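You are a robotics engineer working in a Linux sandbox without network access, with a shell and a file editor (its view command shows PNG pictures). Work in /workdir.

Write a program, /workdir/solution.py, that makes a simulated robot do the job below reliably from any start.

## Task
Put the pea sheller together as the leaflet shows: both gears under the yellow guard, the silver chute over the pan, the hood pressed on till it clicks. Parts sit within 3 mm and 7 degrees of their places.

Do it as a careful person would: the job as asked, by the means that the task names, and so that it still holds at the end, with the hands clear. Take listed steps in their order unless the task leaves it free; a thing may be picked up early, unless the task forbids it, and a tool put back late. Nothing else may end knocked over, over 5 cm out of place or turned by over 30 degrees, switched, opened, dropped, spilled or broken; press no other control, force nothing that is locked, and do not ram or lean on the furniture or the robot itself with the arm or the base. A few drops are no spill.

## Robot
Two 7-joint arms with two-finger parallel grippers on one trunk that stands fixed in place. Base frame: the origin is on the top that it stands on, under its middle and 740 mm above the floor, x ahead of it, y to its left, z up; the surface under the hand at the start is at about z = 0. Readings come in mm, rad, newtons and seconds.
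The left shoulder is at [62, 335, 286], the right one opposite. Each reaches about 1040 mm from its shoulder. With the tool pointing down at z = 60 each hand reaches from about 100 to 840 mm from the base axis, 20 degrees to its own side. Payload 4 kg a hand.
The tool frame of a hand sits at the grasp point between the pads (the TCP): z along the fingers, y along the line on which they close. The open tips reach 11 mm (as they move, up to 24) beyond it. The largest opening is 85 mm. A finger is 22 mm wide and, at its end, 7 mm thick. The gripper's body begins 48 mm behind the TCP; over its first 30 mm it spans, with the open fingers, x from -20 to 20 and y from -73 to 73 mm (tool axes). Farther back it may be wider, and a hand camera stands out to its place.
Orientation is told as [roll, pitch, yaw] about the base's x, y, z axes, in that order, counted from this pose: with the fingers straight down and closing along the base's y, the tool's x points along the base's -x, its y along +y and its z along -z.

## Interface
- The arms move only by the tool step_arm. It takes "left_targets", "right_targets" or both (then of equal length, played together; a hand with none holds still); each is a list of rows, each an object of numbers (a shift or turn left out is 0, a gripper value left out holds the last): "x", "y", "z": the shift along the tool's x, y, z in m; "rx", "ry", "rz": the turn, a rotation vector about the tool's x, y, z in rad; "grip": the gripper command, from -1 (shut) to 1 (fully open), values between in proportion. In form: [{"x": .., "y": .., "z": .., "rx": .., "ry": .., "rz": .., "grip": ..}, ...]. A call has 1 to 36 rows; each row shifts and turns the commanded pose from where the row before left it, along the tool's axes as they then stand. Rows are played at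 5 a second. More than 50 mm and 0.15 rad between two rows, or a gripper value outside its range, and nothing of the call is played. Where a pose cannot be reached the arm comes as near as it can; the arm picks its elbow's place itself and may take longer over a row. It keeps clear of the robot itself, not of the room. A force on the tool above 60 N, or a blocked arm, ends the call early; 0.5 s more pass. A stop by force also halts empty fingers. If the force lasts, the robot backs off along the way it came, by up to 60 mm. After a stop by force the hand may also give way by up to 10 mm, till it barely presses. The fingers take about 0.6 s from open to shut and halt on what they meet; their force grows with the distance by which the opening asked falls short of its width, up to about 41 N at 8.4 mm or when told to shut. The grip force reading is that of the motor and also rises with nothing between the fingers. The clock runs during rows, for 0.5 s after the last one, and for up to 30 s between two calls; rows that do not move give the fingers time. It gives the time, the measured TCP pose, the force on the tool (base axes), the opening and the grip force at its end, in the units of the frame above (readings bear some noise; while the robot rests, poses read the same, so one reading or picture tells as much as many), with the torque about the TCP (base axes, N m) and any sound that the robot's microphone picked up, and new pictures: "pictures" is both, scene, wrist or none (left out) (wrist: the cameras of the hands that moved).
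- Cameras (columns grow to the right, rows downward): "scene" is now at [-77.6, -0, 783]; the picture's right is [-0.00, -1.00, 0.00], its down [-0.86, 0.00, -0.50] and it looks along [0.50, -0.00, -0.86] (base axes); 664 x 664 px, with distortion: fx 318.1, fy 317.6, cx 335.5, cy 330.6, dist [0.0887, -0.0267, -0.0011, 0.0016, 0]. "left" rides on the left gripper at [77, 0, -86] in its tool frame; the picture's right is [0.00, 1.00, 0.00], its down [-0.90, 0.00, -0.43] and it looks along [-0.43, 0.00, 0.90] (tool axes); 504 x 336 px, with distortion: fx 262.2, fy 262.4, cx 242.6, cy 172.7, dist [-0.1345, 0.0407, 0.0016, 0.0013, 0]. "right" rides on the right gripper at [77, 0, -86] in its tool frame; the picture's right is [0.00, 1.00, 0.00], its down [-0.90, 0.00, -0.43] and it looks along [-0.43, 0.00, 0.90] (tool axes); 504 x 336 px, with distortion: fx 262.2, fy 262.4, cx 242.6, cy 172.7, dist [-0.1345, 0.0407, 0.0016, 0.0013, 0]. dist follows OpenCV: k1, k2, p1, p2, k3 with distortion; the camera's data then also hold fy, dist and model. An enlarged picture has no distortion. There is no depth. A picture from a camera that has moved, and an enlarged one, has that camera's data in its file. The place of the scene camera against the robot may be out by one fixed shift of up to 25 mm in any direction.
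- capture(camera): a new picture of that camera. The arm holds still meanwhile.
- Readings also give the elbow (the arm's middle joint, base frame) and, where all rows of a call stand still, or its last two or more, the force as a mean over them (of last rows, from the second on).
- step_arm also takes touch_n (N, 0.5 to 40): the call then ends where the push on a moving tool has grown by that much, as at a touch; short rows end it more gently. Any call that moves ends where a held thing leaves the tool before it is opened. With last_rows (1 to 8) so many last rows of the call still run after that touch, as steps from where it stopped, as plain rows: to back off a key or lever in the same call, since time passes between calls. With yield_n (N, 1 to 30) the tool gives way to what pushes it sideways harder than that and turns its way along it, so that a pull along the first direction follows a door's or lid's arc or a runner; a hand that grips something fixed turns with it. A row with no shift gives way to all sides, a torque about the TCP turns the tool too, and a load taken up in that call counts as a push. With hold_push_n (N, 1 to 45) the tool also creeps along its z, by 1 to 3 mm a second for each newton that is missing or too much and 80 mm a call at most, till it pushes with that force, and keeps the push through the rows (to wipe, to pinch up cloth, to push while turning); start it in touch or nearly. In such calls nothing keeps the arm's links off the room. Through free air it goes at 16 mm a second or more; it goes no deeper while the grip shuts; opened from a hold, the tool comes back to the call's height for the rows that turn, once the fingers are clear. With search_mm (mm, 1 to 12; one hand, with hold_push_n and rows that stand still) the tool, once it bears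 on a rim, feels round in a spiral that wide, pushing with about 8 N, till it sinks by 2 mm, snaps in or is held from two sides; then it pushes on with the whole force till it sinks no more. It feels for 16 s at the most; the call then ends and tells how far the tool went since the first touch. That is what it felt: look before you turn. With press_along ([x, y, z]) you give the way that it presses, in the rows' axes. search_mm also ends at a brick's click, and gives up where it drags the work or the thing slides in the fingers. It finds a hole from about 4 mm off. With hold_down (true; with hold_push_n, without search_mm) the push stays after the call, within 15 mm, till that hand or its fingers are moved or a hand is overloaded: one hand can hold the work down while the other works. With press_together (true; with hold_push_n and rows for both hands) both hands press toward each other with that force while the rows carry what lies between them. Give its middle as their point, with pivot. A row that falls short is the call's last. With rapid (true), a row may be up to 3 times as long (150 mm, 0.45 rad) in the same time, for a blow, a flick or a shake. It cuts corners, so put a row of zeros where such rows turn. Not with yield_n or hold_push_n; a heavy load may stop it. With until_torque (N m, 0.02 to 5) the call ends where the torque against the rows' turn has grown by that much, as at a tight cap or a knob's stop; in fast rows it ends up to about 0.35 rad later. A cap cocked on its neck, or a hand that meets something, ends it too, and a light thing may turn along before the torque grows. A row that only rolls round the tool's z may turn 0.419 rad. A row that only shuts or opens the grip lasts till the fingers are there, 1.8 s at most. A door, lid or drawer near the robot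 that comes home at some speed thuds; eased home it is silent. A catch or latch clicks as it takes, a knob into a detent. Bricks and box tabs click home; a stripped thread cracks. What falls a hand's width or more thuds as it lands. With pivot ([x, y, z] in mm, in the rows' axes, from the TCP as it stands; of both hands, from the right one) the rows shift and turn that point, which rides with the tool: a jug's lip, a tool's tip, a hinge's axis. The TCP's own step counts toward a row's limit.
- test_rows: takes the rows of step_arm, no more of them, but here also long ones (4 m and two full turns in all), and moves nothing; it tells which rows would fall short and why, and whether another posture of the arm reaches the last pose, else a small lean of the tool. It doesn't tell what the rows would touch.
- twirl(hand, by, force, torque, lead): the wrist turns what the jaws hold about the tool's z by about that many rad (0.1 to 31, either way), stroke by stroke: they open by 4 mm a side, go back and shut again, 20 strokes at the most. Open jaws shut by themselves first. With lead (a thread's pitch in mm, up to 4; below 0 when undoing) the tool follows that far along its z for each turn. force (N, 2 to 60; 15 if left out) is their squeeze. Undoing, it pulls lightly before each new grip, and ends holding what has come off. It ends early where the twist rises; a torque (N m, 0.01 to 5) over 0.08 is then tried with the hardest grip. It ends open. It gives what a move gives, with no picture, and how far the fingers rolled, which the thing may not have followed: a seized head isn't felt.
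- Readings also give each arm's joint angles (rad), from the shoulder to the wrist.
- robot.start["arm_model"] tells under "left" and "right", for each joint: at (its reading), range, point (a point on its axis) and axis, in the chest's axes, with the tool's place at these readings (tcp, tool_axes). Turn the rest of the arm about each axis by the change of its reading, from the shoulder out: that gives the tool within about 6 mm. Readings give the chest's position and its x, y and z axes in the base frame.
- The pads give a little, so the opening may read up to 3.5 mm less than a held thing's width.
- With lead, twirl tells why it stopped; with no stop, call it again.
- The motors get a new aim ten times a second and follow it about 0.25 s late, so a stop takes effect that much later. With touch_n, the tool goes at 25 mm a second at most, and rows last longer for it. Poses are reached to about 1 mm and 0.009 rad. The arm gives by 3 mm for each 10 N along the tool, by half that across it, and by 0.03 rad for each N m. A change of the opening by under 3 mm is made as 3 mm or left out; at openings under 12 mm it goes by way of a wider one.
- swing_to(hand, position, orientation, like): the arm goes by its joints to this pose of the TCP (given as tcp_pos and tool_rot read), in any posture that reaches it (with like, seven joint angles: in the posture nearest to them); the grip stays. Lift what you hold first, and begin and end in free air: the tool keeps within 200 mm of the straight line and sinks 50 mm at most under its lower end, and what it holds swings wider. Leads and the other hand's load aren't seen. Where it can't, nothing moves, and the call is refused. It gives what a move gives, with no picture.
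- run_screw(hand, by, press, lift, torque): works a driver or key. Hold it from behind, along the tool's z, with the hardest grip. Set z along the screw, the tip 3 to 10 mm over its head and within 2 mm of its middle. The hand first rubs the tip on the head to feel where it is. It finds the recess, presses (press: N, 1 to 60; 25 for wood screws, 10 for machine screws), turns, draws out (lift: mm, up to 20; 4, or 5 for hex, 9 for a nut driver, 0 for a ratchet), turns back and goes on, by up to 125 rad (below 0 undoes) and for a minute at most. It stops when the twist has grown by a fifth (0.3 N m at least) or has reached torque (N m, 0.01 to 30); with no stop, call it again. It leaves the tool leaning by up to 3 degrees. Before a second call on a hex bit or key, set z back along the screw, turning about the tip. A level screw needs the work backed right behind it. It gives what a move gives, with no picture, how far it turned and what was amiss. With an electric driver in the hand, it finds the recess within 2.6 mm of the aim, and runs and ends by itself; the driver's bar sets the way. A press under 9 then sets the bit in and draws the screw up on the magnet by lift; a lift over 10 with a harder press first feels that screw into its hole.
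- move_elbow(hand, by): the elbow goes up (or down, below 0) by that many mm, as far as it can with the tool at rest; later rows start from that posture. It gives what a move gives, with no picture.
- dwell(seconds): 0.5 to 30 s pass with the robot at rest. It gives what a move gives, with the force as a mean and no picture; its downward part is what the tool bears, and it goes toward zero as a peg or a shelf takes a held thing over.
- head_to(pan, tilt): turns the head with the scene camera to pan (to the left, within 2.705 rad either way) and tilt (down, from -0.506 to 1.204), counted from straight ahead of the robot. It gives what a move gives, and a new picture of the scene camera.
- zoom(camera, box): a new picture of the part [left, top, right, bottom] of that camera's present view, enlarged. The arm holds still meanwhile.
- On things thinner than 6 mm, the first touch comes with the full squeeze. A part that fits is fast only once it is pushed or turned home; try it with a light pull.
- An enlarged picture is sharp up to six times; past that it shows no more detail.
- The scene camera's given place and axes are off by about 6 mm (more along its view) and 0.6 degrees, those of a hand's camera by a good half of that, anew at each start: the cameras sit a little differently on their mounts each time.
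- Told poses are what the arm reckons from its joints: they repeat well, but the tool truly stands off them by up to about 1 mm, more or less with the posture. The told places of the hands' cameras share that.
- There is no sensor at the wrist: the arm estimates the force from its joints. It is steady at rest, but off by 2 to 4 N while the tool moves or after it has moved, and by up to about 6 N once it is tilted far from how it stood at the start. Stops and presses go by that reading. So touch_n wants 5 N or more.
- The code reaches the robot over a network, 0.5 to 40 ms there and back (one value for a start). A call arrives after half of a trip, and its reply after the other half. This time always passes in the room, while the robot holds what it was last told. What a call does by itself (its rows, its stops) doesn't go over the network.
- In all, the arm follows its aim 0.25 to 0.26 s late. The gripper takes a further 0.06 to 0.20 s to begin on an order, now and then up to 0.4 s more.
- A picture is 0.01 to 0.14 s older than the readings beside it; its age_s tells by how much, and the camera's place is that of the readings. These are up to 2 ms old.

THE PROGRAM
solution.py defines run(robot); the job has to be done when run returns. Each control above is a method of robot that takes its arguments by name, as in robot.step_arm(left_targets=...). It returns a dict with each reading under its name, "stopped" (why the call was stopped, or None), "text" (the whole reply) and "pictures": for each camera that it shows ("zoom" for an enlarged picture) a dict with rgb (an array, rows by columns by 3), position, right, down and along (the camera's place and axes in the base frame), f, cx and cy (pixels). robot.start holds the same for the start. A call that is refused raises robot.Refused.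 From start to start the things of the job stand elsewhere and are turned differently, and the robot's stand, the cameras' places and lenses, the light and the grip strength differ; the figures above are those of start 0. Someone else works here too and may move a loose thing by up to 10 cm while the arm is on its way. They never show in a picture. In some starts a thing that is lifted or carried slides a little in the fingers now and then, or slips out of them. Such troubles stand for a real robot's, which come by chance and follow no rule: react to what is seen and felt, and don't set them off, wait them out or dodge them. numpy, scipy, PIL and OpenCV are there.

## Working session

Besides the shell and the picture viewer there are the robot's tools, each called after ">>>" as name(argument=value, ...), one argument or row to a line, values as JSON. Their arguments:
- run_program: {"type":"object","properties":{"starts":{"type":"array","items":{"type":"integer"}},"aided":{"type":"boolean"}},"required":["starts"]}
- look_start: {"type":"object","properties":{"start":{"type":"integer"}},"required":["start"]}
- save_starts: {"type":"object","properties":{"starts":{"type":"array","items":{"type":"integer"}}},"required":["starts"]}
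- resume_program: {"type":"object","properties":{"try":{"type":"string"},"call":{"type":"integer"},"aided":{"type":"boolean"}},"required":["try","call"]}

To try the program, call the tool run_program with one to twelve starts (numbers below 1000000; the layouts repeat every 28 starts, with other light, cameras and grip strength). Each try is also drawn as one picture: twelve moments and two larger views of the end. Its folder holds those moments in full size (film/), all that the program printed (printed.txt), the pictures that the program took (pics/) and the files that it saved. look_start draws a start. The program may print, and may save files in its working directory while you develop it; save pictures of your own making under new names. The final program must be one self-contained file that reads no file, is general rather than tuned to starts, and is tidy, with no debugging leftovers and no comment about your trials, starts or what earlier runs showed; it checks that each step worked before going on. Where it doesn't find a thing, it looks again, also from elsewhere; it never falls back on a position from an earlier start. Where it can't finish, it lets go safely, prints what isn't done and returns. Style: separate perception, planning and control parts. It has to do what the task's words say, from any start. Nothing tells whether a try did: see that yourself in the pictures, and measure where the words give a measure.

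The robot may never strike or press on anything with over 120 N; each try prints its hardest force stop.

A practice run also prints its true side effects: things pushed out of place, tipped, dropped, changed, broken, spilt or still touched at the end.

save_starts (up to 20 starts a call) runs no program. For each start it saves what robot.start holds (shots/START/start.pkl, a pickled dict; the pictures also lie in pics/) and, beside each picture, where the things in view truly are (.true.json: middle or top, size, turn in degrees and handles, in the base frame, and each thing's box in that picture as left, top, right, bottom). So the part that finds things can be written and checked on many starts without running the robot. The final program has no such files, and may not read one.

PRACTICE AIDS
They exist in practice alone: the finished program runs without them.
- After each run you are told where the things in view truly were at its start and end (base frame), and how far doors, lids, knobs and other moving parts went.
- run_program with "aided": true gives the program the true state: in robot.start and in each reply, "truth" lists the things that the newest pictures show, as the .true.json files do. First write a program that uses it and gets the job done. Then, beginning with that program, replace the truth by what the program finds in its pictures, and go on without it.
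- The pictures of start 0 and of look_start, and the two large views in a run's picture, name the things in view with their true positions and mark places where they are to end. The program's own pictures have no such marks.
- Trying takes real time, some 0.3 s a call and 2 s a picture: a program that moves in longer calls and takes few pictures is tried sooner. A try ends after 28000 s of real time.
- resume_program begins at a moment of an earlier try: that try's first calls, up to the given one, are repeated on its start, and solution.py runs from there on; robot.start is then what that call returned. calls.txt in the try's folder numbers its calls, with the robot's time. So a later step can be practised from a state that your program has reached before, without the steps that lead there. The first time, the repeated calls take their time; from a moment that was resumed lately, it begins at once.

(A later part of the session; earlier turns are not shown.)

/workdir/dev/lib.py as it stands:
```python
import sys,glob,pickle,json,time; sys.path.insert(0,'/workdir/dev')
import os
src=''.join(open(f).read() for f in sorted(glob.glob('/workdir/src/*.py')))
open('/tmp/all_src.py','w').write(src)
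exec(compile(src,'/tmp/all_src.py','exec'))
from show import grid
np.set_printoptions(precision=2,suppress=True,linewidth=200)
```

>>> run_program(
  starts=[248,249,250,251,252,253,254,255,256,257,258,259],
)

```text
start 248: the program ran to its end; ended at 518 s after 328 calls; force stops 0; side effects: none; picture: runs/031_start248/film.png
truly, at the start (base frame, mm): pea pan middle [895.0, -21.0, 17.0], turned 174.0 degrees; bronze bearing middle [564.0, -220.0, 7.0], turned -113.0 degrees; bronze bearing middle [236.0, -141.0, 7.0], turned 131.0 degrees; nylon bearing middle [165.0, -229.0, 13.0], turned -83.0 degrees; nylon bearing middle [293.0, -7.0, 13.0], turned -159.0 degrees; pressure block middle [441.0, 162.0, 10.0], turned 163.0 degrees; pressure block middle [532.0, 103.0, 10.0], turned 46.0 degrees; crank roller middle [871.0, -134.0, 11.0], turned 5.0 degrees; plain roller middle [919.0, 97.0, 13.0], turned 37.0 degrees; feed chute middle [269.0, 81.0, 23.0], turned -8.0 degrees; hull chute middle [378.0, -343.0, 18.0], turned -166.0 degrees; gear guard middle [137.0, 50.0, 38.0], turned -166.0 degrees; roller hood middle [667.0, 89.0, 16.0], turned 149.0 degrees
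truly, at the end (base frame, mm): pea pan middle [490.0, -98.0, 35.0], turned -180.0 degrees; bronze bearing middle [444.0, -30.0, 93.0], turned 180.0 degrees; bronze bearing middle [536.0, -30.0, 93.0], turned 180.0 degrees; nylon bearing middle [536.0, -30.0, 113.0], turned 0.0 degrees; nylon bearing middle [444.0, -30.0, 113.0], turned -180.0 degrees; pressure block middle [444.0, -30.0, 137.0], turned 180.0 degrees; pressure block middle [536.0, -30.0, 137.0], turned 0.0 degrees; crank roller middle [508.0, -30.0, 74.0], turned 0.0 degrees; plain roller middle [482.0, -30.0, 126.0], turned 0.0 degrees; feed chute middle [490.0, -85.0, 107.0], turned 0.0 degrees; hull chute middle [490.0, 25.0, 102.0], turned 0.0 degrees; gear guard middle [418.0, -30.0, 110.0], turned 0.0 degrees; roller hood middle [490.0, -30.0, 154.0], turned 180.0 degrees

start 249: the program ran to its end; ended at 520 s after 317 calls; force stops 0; side effects: none; picture: runs/031_start249/film.png
truly, at the start (base frame, mm): pea pan middle [557.0, 88.0, 17.0], turned 0.0 degrees; bronze bearing middle [356.0, 92.0, 7.0], turned -65.0 degrees; bronze bearing middle [354.0, 211.0, 7.0], turned 60.0 degrees; nylon bearing middle [401.0, -238.0, 13.0], turned -75.0 degrees; nylon bearing middle [233.0, 124.0, 13.0], turned 45.0 degrees; pressure block middle [467.0, -230.0, 10.0], turned -111.0 degrees; pressure block middle [219.0, -151.0, 10.0], turned 117.0 degrees; crank roller middle [767.0, -179.0, 11.0], turned 18.0 degrees; plain roller middle [546.0, -119.0, 17.0], turned 128.0 degrees; feed chute middle [54.0, -131.0, 23.0], turned -101.0 degrees; hull chute middle [187.0, -36.0, 18.0], turned -16.0 degrees; gear guard middle [325.0, -179.0, 38.0], turned 53.0 degrees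; roller hood middle [830.0, -23.0, 16.0], turned 146.0 degrees; roller rest middle [590.0, -22.0, 14.0], turned 18.0 degrees
truly, at the end (base frame, mm): pea pan middle [391.0, -97.0, 35.0], turned 0.0 degrees; bronze bearing middle [436.0, -30.0, 93.0], turned 0.0 degrees; bronze bearing middle [344.0, -30.0, 93.0], turned 0.0 degrees; nylon bearing middle [344.0, -30.0, 113.0], turned 0.0 degrees; pressure block middle [344.0, -30.0, 137.0], turned 179.0 degrees; crank roller middle [408.0, -31.0, 74.0], turned 0.0 degrees; plain roller middle [381.0, -30.0, 126.0], turned 0.0 degrees; feed chute middle [390.0, -85.0, 107.0], turned 0.0 degrees; hull chute middle [390.0, 25.0, 102.0], turned 0.0 degrees; gear guard middle [319.0, -30.0, 110.0], turned 0.0 degrees; roller hood middle [390.0, -30.0, 154.0], turned 180.0 degrees

start 250: the program ran to its end; ended at 543 s after 328 calls; force stops 0; side effects: none; picture: runs/031_start250/film.png
truly, at the start (base frame, mm): pea pan middle [354.0, -206.0, 17.0], turned 0.0 degrees; bronze bearing middle [536.0, -198.0, 7.0], turned -134.0 degrees; bronze bearing middle [319.0, 8.0, 7.0], turned 75.0 degrees; nylon bearing middle [337.0, 206.0, 13.0], turned 43.0 degrees; nylon bearing middle [282.0, 69.0, 13.0], turned 81.0 degrees; pressure block middle [190.0, -43.0, 10.0], turned -17.0 degrees; pressure block middle [540.0, 78.0, 10.0], turned 91.0 degrees; crank roller middle [859.0, -128.0, 11.0], turned -7.0 degrees; plain roller middle [778.0, 114.0, 13.0], turned -103.0 degrees; feed chute middle [168.0, 203.0, 23.0], turned -63.0 degrees; hull chute middle [206.0, -296.0, 18.0], turned 125.0 degrees; gear guard middle [274.0, -110.0, 38.0], turned -159.0 degrees; roller hood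 middle [660.0, -170.0, 16.0], turned 74.0 degrees
truly, at the end (base frame, mm): pea pan middle [490.0, -98.0, 35.0], turned 0.0 degrees; bronze bearing middle [444.0, -30.0, 93.0], turned 180.0 degrees; bronze bearing middle [536.0, -30.0, 93.0], turned 0.0 degrees; nylon bearing middle [444.0, -30.0, 113.0], turned 0.0 degrees; nylon bearing middle [536.0, -30.0, 113.0], turned 0.0 degrees; pressure block middle [444.0, -30.0, 137.0], turned -1.0 degrees; pressure block middle [536.0, -30.0, 137.0], turned 180.0 degrees; crank roller middle [506.0, -30.0, 74.0], turned 0.0 degrees; plain roller middle [482.0, -31.0, 126.0], turned 0.0 degrees; feed chute middle [491.0, -85.0, 107.0], turned 0.0 degrees; hull chute middle [491.0, 25.0, 102.0], turned 0.0 degrees; gear guard middle [418.0, -30.0, 110.0], turned 0.0 degrees; roller hood middle [490.0, -30.0, 154.0], turned 0.0 degrees

start 251: the program ran to its end; ended at 544 s after 330 calls; force stops 0; side effects: none; picture: runs/031_start251/film.png
truly, at the start (base frame, mm): pea pan middle [374.0, 154.0, 17.0], turned 55.0 degrees; bronze bearing middle [464.0, -287.0, 7.0], turned -58.0 degrees; bronze bearing middle [181.0, -131.0, 7.0], turned 109.0 degrees; nylon bearing middle [541.0, -205.0, 13.0], turned 93.0 degrees; nylon bearing middle [475.0, -225.0, 13.0], turned -98.0 degrees; pressure block middle [502.0, 120.0, 10.0], turned 135.0 degrees; pressure block middle [321.0, -1.0, 10.0], turned 55.0 degrees; crank roller middle [859.0, -209.0, 11.0], turned 3.0 degrees; plain roller middle [703.0, -179.0, 13.0], turned 100.0 degrees; feed chute middle [252.0, 226.0, 23.0], turned -174.0 degrees; hull chute middle [223.0, 98.0, 18.0], turned -95.0 degrees; gear guard middle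 [473.0, 63.0, 38.0], turned 106.0 degrees; roller hood middle [793.0, 97.0, 16.0], turned 22.0 degrees
truly, at the end (base frame, mm): pea pan middle [490.0, -99.0, 35.0], turned 0.0 degrees; nylon bearing middle [536.0, -30.0, 113.0], turned -180.0 degrees; nylon bearing middle [444.0, -30.0, 113.0], turned 180.0 degrees; pressure block middle [536.0, -30.0, 137.0], turned -180.0 degrees; pressure block middle [444.0, -30.0, 137.0], turned 0.0 degrees; crank roller middle [507.0, -29.0, 74.0], turned 0.0 degrees; plain roller middle [482.0, -30.0, 126.0], turned 0.0 degrees; feed chute middle [490.0, -85.0, 107.0], turned 0.0 degrees; hull chute middle [491.0, 25.0, 102.0], turned 0.0 degrees; gear guard middle [419.0, -30.0, 110.0], turned 0.0 degrees; roller hood middle [490.0, -30.0, 154.0], turned 0.0 degrees

start 252: the program ran to its end; ended at 589 s after 337 calls; force stops 0; side effects: none; picture: runs/031_start252/film.png
truly, at the start (base frame, mm): pea pan middle [522.0, -221.0, 17.0], turned 130.0 degrees; bronze bearing middle [198.0, 190.0, 7.0], turned -35.0 degrees; bronze bearing middle [215.0, -317.0, 7.0], turned 159.0 degrees; nylon bearing middle [217.0, -200.0, 13.0], turned 136.0 degrees; nylon bearing middle [443.0, 103.0, 13.0], turned -175.0 degrees; pressure block middle [282.0, 46.0, 10.0], turned -125.0 degrees; pressure block middle [401.0, -182.0, 10.0], turned 64.0 degrees; crank roller middle [782.0, -136.0, 11.0], turned -2.0 degrees; plain roller middle [730.0, 36.0, 16.0], turned 77.0 degrees; feed chute middle [309.0, 134.0, 23.0], turned 171.0 degrees; hull chute middle [278.0, -45.0, 18.0], turned 4.0 degrees; gear guard middle [129.0, -202.0, 38.0], turned -29.0 degrees; roller hood middle [921.0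, 75.0, 16.0], turned 137.0 degrees; leaflet middle [672.0, 299.0, 133.0], turned 3.0 degrees; roller rest middle [738.0, -23.0, 14.0], turned 31.0 degrees
truly, at the end (base frame, mm): pea pan middle [490.0, -98.0, 35.0], turned -180.0 degrees; nylon bearing middle [444.0, -30.0, 113.0], turned -180.0 degrees; pressure block middle [444.0, -30.0, 137.0], turned -180.0 degrees; pressure block middle [536.0, -30.0, 137.0], turned 0.0 degrees; crank roller middle [506.0, -30.0, 74.0], turned 0.0 degrees; plain roller middle [481.0, -30.0, 126.0], turned 0.0 degrees; feed chute middle [490.0, -85.0, 107.0], turned 0.0 degrees; hull chute middle [491.0, 25.0, 102.0], turned 0.0 degrees; gear guard middle [419.0, -30.0, 110.0], turned 0.0 degrees; roller hood middle [490.0, -30.0, 154.0], turned -180.0 degrees

start 253: the program ran to its end; ended at 609 s after 371 calls; force stops 0; side effects: none; picture: runs/031_start253/film.png
truly, at the start (base frame, mm): pea pan middle [307.0, 151.0, 17.0], turned -75.0 degrees; bronze bearing middle [342.0, -256.0, 7.0], turned -114.0 degrees; bronze bearing middle [132.0, -28.0, 7.0], turned -97.0 degrees; nylon bearing middle [228.0, -53.0, 13.0], turned -55.0 degrees; nylon bearing middle [525.0, -154.0, 13.0], turned 42.0 degrees; pressure block middle [139.0, -80.0, 10.0], turned -132.0 degrees; pressure block middle [284.0, -212.0, 10.0], turned -53.0 degrees; crank roller middle [675.0, -226.0, 11.0], turned 9.0 degrees; plain roller middle [543.0, -40.0, 13.0], turned -113.0 degrees; feed chute middle [62.0, -175.0, 23.0], turned -11.0 degrees; hull chute middle [28.0, 128.0, 18.0], turned 117.0 degrees; gear guard middle [196.0, 30.0, 38.0], turned 116.0 degrees; roller hood middle [851.0, -21.0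, 16.0], turned 87.0 degrees; leaflet middle [621.0, 311.0, 133.0], turned 4.0 degrees; roller rest middle [640.0, -10.0, 14.0], turned 0.0 degrees
truly, at the end (base frame, mm): pea pan middle [390.0, -99.0, 35.0], turned 0.0 degrees; bronze bearing middle [344.0, -30.0, 93.0], turned 180.0 degrees; nylon bearing middle [436.0, -30.0, 113.0], turned 0.0 degrees; pressure block middle [436.0, -30.0, 137.0], turned 0.0 degrees; crank roller middle [406.0, -30.0, 74.0], turned 0.0 degrees; plain roller middle [383.0, -29.0, 126.0], turned 0.0 degrees; feed chute middle [389.0, -85.0, 107.0], turned 0.0 degrees; hull chute middle [390.0, 25.0, 102.0], turned 0.0 degrees; gear guard middle [319.0, -30.0, 110.0], turned 0.0 degrees; roller hood middle [390.0, -30.0, 154.0], turned -180.0 degrees

start 254: the program ran to its end; ended at 505 s after 298 calls; force stops 0; side effects: none; picture: runs/031_start254/film.png
truly, at the start (base frame, mm): pea pan middle [666.0, 82.0, 17.0], turned -43.0 degrees; bronze bearing middle [350.0, -207.0, 7.0], turned 143.0 degrees; bronze bearing middle [236.0, 149.0, 7.0], turned -89.0 degrees; nylon bearing middle [443.0, -194.0, 13.0], turned -50.0 degrees; nylon bearing middle [323.0, -278.0, 13.0], turned -57.0 degrees; pressure block middle [571.0, 128.0, 10.0], turned 40.0 degrees; pressure block middle [461.0, 135.0, 10.0], turned 82.0 degrees; crank roller middle [791.0, -118.0, 11.0], turned 0.0 degrees; plain roller middle [741.0, -213.0, 13.0], turned 173.0 degrees; feed chute middle [151.0, -24.0, 23.0], turned -97.0 degrees; hull chute middle [355.0, 154.0, 18.0], turned -106.0 degrees; gear guard middle [24.0, 102.0, 38.0], turned -172.0 degrees; roller hood middle [832.0, 9.0, 16.0], turned -57.0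 degrees; leaflet middle [712.0, 303.0, 133.0], turned 5.0 degrees; roller rest middle [690.0, -10.0, 14.0], turned 0.0 degrees
truly, at the end (base frame, mm): pea pan middle [441.0, -99.0, 35.0], turned 0.0 degrees; bronze bearing middle [394.0, -30.0, 93.0], turned 180.0 degrees; nylon bearing middle [394.0, -29.0, 113.0], turned 0.0 degrees; pressure block middle [394.0, -30.0, 137.0], turned 0.0 degrees; pressure block middle [486.0, -30.0, 137.0], turned 0.0 degrees; crank roller middle [456.0, -30.0, 74.0], turned 0.0 degrees; plain roller middle [432.0, -30.0, 126.0], turned 0.0 degrees; feed chute middle [439.0, -85.0, 107.0], turned 0.0 degrees; hull chute middle [440.0, 25.0, 102.0], turned 0.0 degrees; gear guard middle [369.0, -29.0, 110.0], turned 0.0 degrees; roller hood middle [440.0, -30.0, 154.0], turned 0.0 degrees

start 255: the program ran to its end; ended at 585 s after 348 calls; force stops 0; side effects: none; picture: runs/031_start255/film.png
truly, at the start (base frame, mm): pea pan middle [675.0, -165.0, 17.0], turned 97.0 degrees; bronze bearing middle [423.0, 131.0, 7.0], turned 151.0 degrees; bronze bearing middle [278.0, 9.0, 7.0], turned 29.0 degrees; nylon bearing middle [510.0, 76.0, 13.0], turned -46.0 degrees; nylon bearing middle [267.0, -318.0, 13.0], turned -114.0 degrees; pressure block middle [452.0, -199.0, 10.0], turned -91.0 degrees; pressure block middle [352.0, 62.0, 10.0], turned -141.0 degrees; crank roller middle [841.0, -93.0, 11.0], turned 0.0 degrees; plain roller middle [809.0, 91.0, 13.0], turned 113.0 degrees; feed chute middle [69.0, -125.0, 23.0], turned -179.0 degrees; hull chute middle [355.0, -241.0, 18.0], turned -12.0 degrees; gear guard middle [135.0, -37.0, 38.0], turned -149.0 degrees; roller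 hood middle [935.0, 45.0, 16.0], turned -18.0 degrees; leaflet middle [711.0, 285.0, 133.0], turned 1.0 degrees
truly, at the end (base frame, mm): pea pan middle [491.0, -97.0, 35.0], turned -180.0 degrees; bronze bearing middle [536.0, -30.0, 93.0], turned -180.0 degrees; bronze bearing middle [444.0, -30.0, 93.0], turned 0.0 degrees; nylon bearing middle [444.0, -30.0, 113.0], turned 0.0 degrees; pressure block middle [536.0, -30.0, 137.0], turned 180.0 degrees; pressure block middle [444.0, -30.0, 137.0], turned -180.0 degrees; crank roller middle [508.0, -30.0, 74.0], turned 0.0 degrees; plain roller middle [481.0, -30.0, 126.0], turned 0.0 degrees; feed chute middle [489.0, -85.0, 107.0], turned 0.0 degrees; hull chute middle [491.0, 25.0, 102.0], turned 0.0 degrees; gear guard middle [419.0, -30.0, 110.0], turned 0.0 degrees; roller hood middle [490.0, -30.0, 154.0], turned 0.0 degrees

start 256: the program ran to its end; ended at 508 s after 336 calls; force stops 0; side effects: none; picture: runs/031_start256/film.png
truly, at the start (base frame, mm): pea pan middle [419.0, -225.0, 17.0], turned 165.0 degrees; bronze bearing middle [501.0, 61.0, 7.0], turned -74.0 degrees; bronze bearing middle [326.0, -145.0, 7.0], turned 91.0 degrees; nylon bearing middle [215.0, -16.0, 13.0], turned -54.0 degrees; nylon bearing middle [228.0, -198.0, 13.0], turned -17.0 degrees; pressure block middle [288.0, 121.0, 10.0], turned 58.0 degrees; pressure block middle [240.0, 182.0, 10.0], turned 104.0 degrees; crank roller middle [863.0, -196.0, 11.0], turned 19.0 degrees; plain roller middle [676.0, -235.0, 13.0], turned -152.0 degrees; feed chute middle [16.0, -110.0, 23.0], turned -20.0 degrees; hull chute middle [381.0, 174.0, 18.0], turned -48.0 degrees; gear guard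 middle [611.0, 117.0, 38.0], turned 51.0 degrees; roller hood middle [860.0, 71.0, 16.0], turned -176.0 degrees; leaflet middle [744.0, 284.0, 133.0], turned -7.0 degrees
truly, at the end (base frame, mm): pea pan middle [490.0, -97.0, 35.0], turned 180.0 degrees; bronze bearing middle [536.0, -30.0, 93.0], turned 0.0 degrees; bronze bearing middle [444.0, -30.0, 93.0], turned 180.0 degrees; pressure block middle [444.0, -30.0, 137.0], turned 0.0 degrees; crank roller middle [508.0, -30.0, 74.0], turned 0.0 degrees; plain roller middle [482.0, -31.0, 126.0], turned 0.0 degrees; feed chute middle [491.0, -85.0, 107.0], turned 0.0 degrees; hull chute middle [490.0, 25.0, 102.0], turned 0.0 degrees; gear guard middle [418.0, -30.0, 110.0], turned 0.0 degrees; roller hood middle [490.0, -30.0, 154.0], turned 180.0 degrees

start 257: the program ran to its end; ended at 935 s after 515 calls; force stops 0; side effects: none; picture: runs/031_start257/film.png
truly, at the start (base frame, mm): pea pan middle [521.0, -265.0, 17.0], turned -128.0 degrees; bronze bearing middle [326.0, 176.0, 7.0], turned 47.0 degrees; bronze bearing middle [309.0, 7.0, 7.0], turned -179.0 degrees; nylon bearing middle [516.0, 135.0, 13.0], turned 1.0 degrees; nylon bearing middle [225.0, -106.0, 13.0], turned -125.0 degrees; pressure block middle [569.0, 162.0, 10.0], turned -13.0 degrees; pressure block middle [178.0, 30.0, 10.0], turned -19.0 degrees; crank roller middle [845.0, -247.0, 11.0], turned 18.0 degrees; plain roller middle [756.0, 79.0, 13.0], turned 155.0 degrees; feed chute middle [357.0, -233.0, 23.0], turned 105.0 degrees; hull chute middle [172.0, 175.0, 18.0], turned 22.0 degrees; gear guard middle [397.0, 66.0, 38.0], turned 67.0 degrees; roller hood middle [909.0,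 -11.0, 16.0], turned 32.0 degrees
truly, at the end (base frame, mm): pea pan middle [491.0, -97.0, 35.0], turned -180.0 degrees; bronze bearing middle [511.0, -8.0, 25.0], turned 7.0 degrees; bronze bearing middle [444.0, -29.0, 93.0], turned -180.0 degrees; nylon bearing middle [515.0, 141.0, 13.0], turned 3.0 degrees; nylon bearing middle [225.0, -106.0, 13.0], turned -125.0 degrees; pressure block middle [569.0, 162.0, 10.0], turned -13.0 degrees; pressure block middle [178.0, 30.0, 10.0], turned -19.0 degrees; crank roller middle [845.0, -247.0, 11.0], turned 18.0 degrees; plain roller middle [756.0, 79.0, 13.0], turned 155.0 degrees; feed chute middle [357.0, -233.0, 23.0], turned 105.0 degrees; hull chute middle [172.0, 175.0, 18.0], turned 22.0 degrees; gear guard middle [455.0, 167.0, 38.0], turned -150.0 degrees; roller hood middle [909.0, -11.0, 16.0], turned 32.0 degrees

start 258: the program ran to its end; ended at 787 s after 426 calls; force stops 0; side effects: none; picture: runs/031_start258/film.png
truly, at the start (base frame, mm): pea pan middle [498.0, -289.0, 17.0], turned -84.0 degrees; bronze bearing middle [170.0, -44.0, 7.0], turned -110.0 degrees; bronze bearing middle [474.0, -203.0, 7.0], turned -156.0 degrees; nylon bearing middle [183.0, -206.0, 13.0], turned 82.0 degrees; nylon bearing middle [468.0, 152.0, 13.0], turned 126.0 degrees; pressure block middle [193.0, 162.0, 10.0], turned 127.0 degrees; pressure block middle [324.0, -190.0, 10.0], turned 38.0 degrees; crank roller middle [760.0, -95.0, 11.0], turned -1.0 degrees; plain roller middle [453.0, 61.0, 13.0], turned -2.0 degrees; feed chute middle [51.0, -190.0, 23.0], turned -77.0 degrees; hull chute middle [314.0, -24.0, 18.0], turned -162.0 degrees; gear guard middle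 [196.0, -97.0, 38.0], turned 106.0 degrees; roller hood middle [752.0, -309.0, 16.0], turned 150.0 degrees; roller rest middle [740.0, -10.0, 14.0], turned 0.0 degrees; leaflet middle [796.0, 213.0, 133.0], turned 6.0 degrees
truly, at the end (base frame, mm): pea pan middle [489.0, -97.0, 35.0], turned 0.0 degrees; bronze bearing middle [444.0, -30.0, 93.0], turned -180.0 degrees; nylon bearing middle [444.0, -30.0, 113.0], turned 0.0 degrees; nylon bearing middle [536.0, -30.0, 113.0], turned 0.0 degrees; crank roller middle [507.0, -30.0, 74.0], turned 0.0 degrees; plain roller middle [483.0, -29.0, 126.0], turned 0.0 degrees; feed chute middle [491.0, -85.0, 107.0], turned 0.0 degrees; hull chute middle [491.0, 25.0, 102.0], turned 0.0 degrees; gear guard middle [418.0, -30.0, 110.0], turned 0.0 degrees; roller hood middle [490.0, -30.0, 154.0], turned -180.0 degrees

start 259: the program ran to its end; ended at 1015 s after 574 calls; force stops 0; side effects: none; picture: runs/031_start259/film.png
truly, at the start (base frame, mm): pea pan middle [459.0, -239.0, 17.0], turned 3.0 degrees; bronze bearing middle [353.0, 21.0, 7.0], turned 75.0 degrees; bronze bearing middle [237.0, 30.0, 7.0], turned 88.0 degrees; nylon bearing middle [285.0, 247.0, 13.0], turned -132.0 degrees; nylon bearing middle [456.0, -52.0, 13.0], turned 139.0 degrees; pressure block middle [319.0, 169.0, 10.0], turned 77.0 degrees; pressure block middle [388.0, 164.0, 10.0], turned -54.0 degrees; crank roller middle [216.0, -404.0, 11.0], turned -81.0 degrees; plain roller middle [383.0, -395.0, 18.0], turned -173.0 degrees; feed chute middle [106.0, 210.0, 23.0], turned -54.0 degrees; hull chute middle [388.0, 240.0, 18.0], turned -174.0 degrees; gear guard middle [522.0, 92.0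, 38.0], turned 10.0 degrees; roller hood middle [466.0, -504.0, 16.0], turned -84.0 degrees; roller rest middle [324.0, -381.0, 14.0], turned -86.0 degrees; leaflet middle [652.0, -398.0, 133.0], turned -84.0 degrees
truly, at the end (base frame, mm): pea pan middle [252.0, -140.0, 35.0], turned 90.0 degrees; bronze bearing middle [320.0, -186.0, 93.0], turned 90.0 degrees; bronze bearing middle [320.0, -94.0, 93.0], turned 90.0 degrees; nylon bearing middle [320.0, -94.0, 113.0], turned -90.0 degrees; nylon bearing middle [320.0, -186.0, 113.0], turned -89.0 degrees; pressure block middle [320.0, -94.0, 137.0], turned 91.0 degrees; pressure block middle [320.0, -186.0, 137.0], turned -90.0 degrees; crank roller middle [320.0, -155.0, 74.0], turned -90.0 degrees; plain roller middle [320.0, -132.0, 126.0], turned -89.0 degrees; feed chute middle [265.0, -140.0, 107.0], turned -90.0 degrees; hull chute middle [375.0, -139.0, 102.0], turned -90.0 degrees; gear guard middle [320.0, -69.0, 110.0], turned -90.0 degrees; roller hood middle [320.0, -140.0, 154.0], turned -90.0 degrees
```

```bash
cd /workdir; python dev/sum.py 031 short | cut -c1-1400
```

```text
248: pea:r44p2 cra:r22* pla:l44*s0.4 way_out@188 DONE cpu 69 sim517.5
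249: [fingers did not close on crank roller.]@111 probe@167 DONE cpu 78 sim520.1
250: cra:r22* pla:r44* DONE cpu 78 sim543.2
251: [fingers did not close on bronze bearing.]@74 cra:r22* DONE cpu 86 sim544.4
252: pla:r22* probe@270 hoo:l44* probe@322 DONE way_out@335 cpu 92 sim589.3
253: lookx2 [fingers did not close on bronze bearing.]@92 [haul bronze 4 0.32 0.26 at [ 51. -24. 56.] ]@123 [home pea 0.79/0.73 0.9 0.00]@123 look hoo:r33p1 DONE cpu 131 sim608.7
254: probe@246 DONE cpu 70 sim505.2
255: [fingers did not close on bronze bearing.]@71 cra:r22* pla:l22* probe@273 hoo:l33p2 DONE cpu 87 sim585.2
256: bro:r0*p1 cra:r22* [fingers did not close on pressure block.]@214 DONE cpu 78 sim507.6
257: [bronze bearing slipped]@92 [haul bronze 4 0.77 0.77 at [21. 22. 24.] ]@116 [home pea 0.85/0.84 1.0 0.01]@116 inspect@123 face@123 gea:l0* [gear guard slipped]@143 [haul gear g 4 0.69 0.65 at [ 33. 139. 21.] ]@167 [home pea 0.80/0.83 0.9 0.01]@167 inspect@174 face@174 gea:r44*p1 inspect@196 face@196 [haul bronze 4 0.72 0.72 at [ 0. -0. 25.] ]@224 [home pea 0.80/0.49 0.9 0.00]@224 [there is no way to take bronze bearing.]@224 inspect@231 face@231 [haul bronze 4 0.71 0.73 at [ 0. 0. 26.] ]@261 [home pea 0.79/0.51 1.4 0.01]@261 [there is no way to take bronze bearing.]@261 inspect@268 face@268 [haul bronze 4 0.79 0.73 at [ 0. -0. 25.] ]@296 [home pea 0.86/0.49 1.2 0.01]@296 [there is no way to take bronze bearing.]@296 inspect@303 face@303 [haul bronze 4 0.75 0.73 at [-0. 0. 25.] ]@333 [home pea 0.86/0.49 1.1 0.00]@333 [there is no way to take bronze bearing.]@333 inspect@340 face@340 [haul bronze 4 0.71 0.72 at [ 0. -0. 26.] ]@368 [home pea 0.84/0.49 0.9 0.01]@368 [there is no way to take bronze bearing.]@368 inspect@375 face@375 [haul bronze 4 0.76 0.72 at [-0. -0. 25.] ]@405 [home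 pea 0.82/0.48 1.0 0.01]@405 [there is no way to take bronze bearing.]@405 inspect@412 face@412 [haul bronze 4 0.77 0.72 at [ 0. -0. 25.] ]@440 [home pea 0.83/0.48 1.0 0.01]@440 [there is no way to take bronze bearing.]@440 inspect@447 face@447 [haul bronze 4 0.68 0.73 at [-0. 0. 26.] ]@477 [home 
258: [nylon bearing slipped]@133 [haul nylon 4 0.50 0.48 at [158. 150. 48.] ]@157 [home pea 0.85/0.84 1.1 0.01]@157 [haul nylon 4 0.43 0.40 at [146. 140. 60.] ]@188 [home pea 0.77/0.58 1.1 0.03]@188 nyl:l11*p1 way_out@252 way_back@253 pla:r0*p1 [left hand fell short of where it was sent.]@349 DONE cpu 336 sim787.5
259: [fingers did not close on crank roller.]@108 [haul crank 4 0.13 0.49 at [ -82. -173. 108.] ]@139 [home pea 0.84/0.83 1.1 0.01]@139 lookx2 [crank roller slipped]@176 way_out@177 cra:r22* [nylon bearing slipped]@228 [haul nylon 4 0.70 0.50 at [138. 110. 12.] ]@252 [home pea 0.87/0.66 0.7 0.01]@252 nyl:r33*p1 fee:r0* [gear guard slipped]@447 [haul gear g 4 0.42 0.63 at [-51. 70. 70.] ]@471 [home pea 0.62/0.24 0.7 0.01]@471 [haul gear g 4 0.34 0.78 at [-69. -73. 48.] ]@502 [home pea 0.82/0.34 0.5 0.01]@502 gea:l22* way_out@525 way_back@526 probe@560 DONE cpu 383 sim1015.4
```

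```bash
cd /workdir; awk -F'#' '{split($2,a," "); if (a[1]>=86 && a[1]<=128) print}' runs/031_start257/log.txt | cut -c1-200; cat dev/cases.py | head -60; grep -n "==== " runs/031_start257/log.txt; sed -n 84,94p runs/031_start257/calls.txt | cut -c1-160
```

```text
 127.3 #86  pick left bronze bearing final=True pinch 0 lean 0 skew 0.0 open 41
 128.4 #87     travel left True to [326.   176.08 102.2 ] off [-0.3   0.82 -0.2 ] 0.2 w 40.8
 131.9 #88     feel True off [ 0.4   0.32 -0.  ] F [-2.7 -1.   0.8]
 134.3 #90     travel left True to [326.4 176.5  52.1] off [0.  0.8 0.1] 0.1 w 19.2
 134.3 #90     pick width 19.2/18.9 q [ 0.44  0.5  -0.1   2.29  0.13  0.36  0.09]
 137.5 #92     STOP stopped in row 14 (left hand): the held thing left the tool; the commanded pose is now the measured one [('left_force', [-2.6, 0.0, -0.2])]
 137.5 #92     EXTRA {'heard': 'thud', 'stopped in row 14 (left hand)': 'the held thing left the tool; the commanded pose is now the measured one'}
 137.5 #92     travel left False to [535.88 -29.06 188.06] off [ 0.52  0.26 11.14] 0.2 w 10.0
 137.5 #92  PRINT Setback: the bronze bearing slipped out of the fingers.
 137.5 #92  recover 
 137.5 #92  hunt 
 141.2 #94     travel left True to [434.36 -18.41 288.81] off [-0.16  0.51  0.49] 0.3 w 10.0
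 144.2 #100    travel left True to [492.21 -26.69 296.86] off [ 0.19 -1.11  0.44] 0.2 w 10.0
 147.3 #106    travel left True to [505.74 -62.34 293.49] off [-0.54  0.04  0.31] 0.3 w 10.0
 149.9 #112    travel left True to [526.77 -30.   293.49] off [-0.07 -0.   -0.09] 0.3 w 10.0
 149.9 #116 PRINT haul bronze 4 0.77 shown 0.77 at [21. 22. 24.] 
 149.9 #116 PRINT home pea  0.85/0.84 1.0 0.01
 149.9 #116 survey 
 172.7 #118    travel left True to [409.16  89.55 522.  ] off [0.34 0.25 0.6 ] 0.2 w 10.0
 172.7 #118 swing left [ 0.31  0.12 -0.35  1.09  0.05  1.65  1.53]
 175.0 #119    swing [ 0.01  0.1  -0.11  1.09  0.02  1.66  1.55]
 175.0 #123    overview None
 175.0 #123    locate_near frame 0.77 shown 0.87 at [489.8  -54.16  73.51]  moved 0.4
 175.0 #123    discover_leaflet [837.42 257.23  -0.  ] 0.05 
 175.0 #123    discover missing {}
 175.0 #123    discover missing {}
 175.0 #123 inspect 
 175.0 #123 face 
 199.3 #126    travel right True to [492.55 -20.74 146.17] off [-0.28  0.51  1.33] 0.3 w 27.2
 199.3 #127    locate astray 0.89 shown 1.00 moved 1.0
import lib
from lib import *
lib.RESUME=lib.LAST=None
exec(open('/workdir/dev/debug.py').read().split('class _Spy')[0],lib.__dict__)
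_load=lib._load
def cases(run,name=None): return [c for c in _load(f'/workdir/runs/{run}/cases.pkl') if name is None or c[0] in name]
def draw(v,items,s=1,hiders=False,size=None):
    if size: s=size/v.rgb.shape[1]
    im=cv2.resize((255*(v.rgb/255.)**.75).astype(np.uint8),None,fx=s,fy=s,interpolation=cv2.INTER_CUBIC if s>=1 else cv2.INTER_AREA)
    if hiders: items=[(b.shape,b.pose,'',(0,255,255)) for b in v.hiders]+list(items)
    for sh,T,lab,*col in items:
        if T is None: continue
        p,_=sh.edges_seen(apply(inverse(T),v.eye),900); p=apply(T,p); p=p[apply(inverse(v.camera),p)[:,2]>5]
        if not col and len(p): p=p[v.shows(p)]
        for u in (v.pixels(p)+.5)*s-.5:
            if np.abs(u).max()<9000: cv2.circle(im,(int(u[0]*16),int(u[1]*16)),8,col[0] if col else (255,0,255),-1,cv2.LINE_AA,4)
        if lab: cv2.putText(im,lab,(4,16),0,.5,(255,255,0),1,cv2.LINE_AA)
    return im
def show(c,run='',**k):
    name,n,a,r,t=c; lab=f'{run[4:]} #{n} {name[-6:]} '
    if name in('overview','all_round'): return [draw(a[0],[],**k)]
    if name=='discover_leaflet': return [draw(a[0],[(LEAFLET.shape,r,lab)],**k)]
    if name=='calibrate': return [draw(View(v.rgb,v.f,v.middle,v.camera@r[1],v.hiders),[(FRAME.shape,r[0],lab)],**k) for v in a[0]]
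    return [draw(a[0],[(getattr(a[1],'shape',a[1]),r.pose,lab+f'{r.score:.2f}')],**k)]
if __name__=='__main__':
    ims=[]
    for spec in sys.argv[2:]:
        run,_,cond=spec.partition(':'); run=os.path.basename(glob.glob(f'/workdir/runs/{run}')[-1])
        for c in cases(run):
            name,n=c[:2]; kind=getattr(c[2][1],'name','') if len(c[2])>1 else ''; score=getattr(c[3],'score',1)
            if not cond or eval(cond): ims+=show(c,run,**eval(f'dict({sys.argv[1]})'))
    grid(ims,min(len(ims),max(1,1560//ims[0].shape[1])),1,gamma=1)
34:  54.8 #44  fit ==== 0 pea pan
50:  93.7 #61  fit ==== 1 bronze bearing
66: 117.7 #78  fit ==== 2 bronze bearing
84 127.3 s step_arm
85 127.3 s zoom
86 127.5 s test_rows
87 128.4 s step_arm
88 131.9 s step_arm
89 133.0 s step_arm
90 134.3 s step_arm
91 134.4 s test_rows
92 137.5 s step_arm
93 137.5 s test_rows
94 141.2 s step_arm
```

```bash
cd /workdir; python dev/cases.py size=760 '031_start257:n==127 or (n>196 and n<203)'
```

```text
(no output)
```

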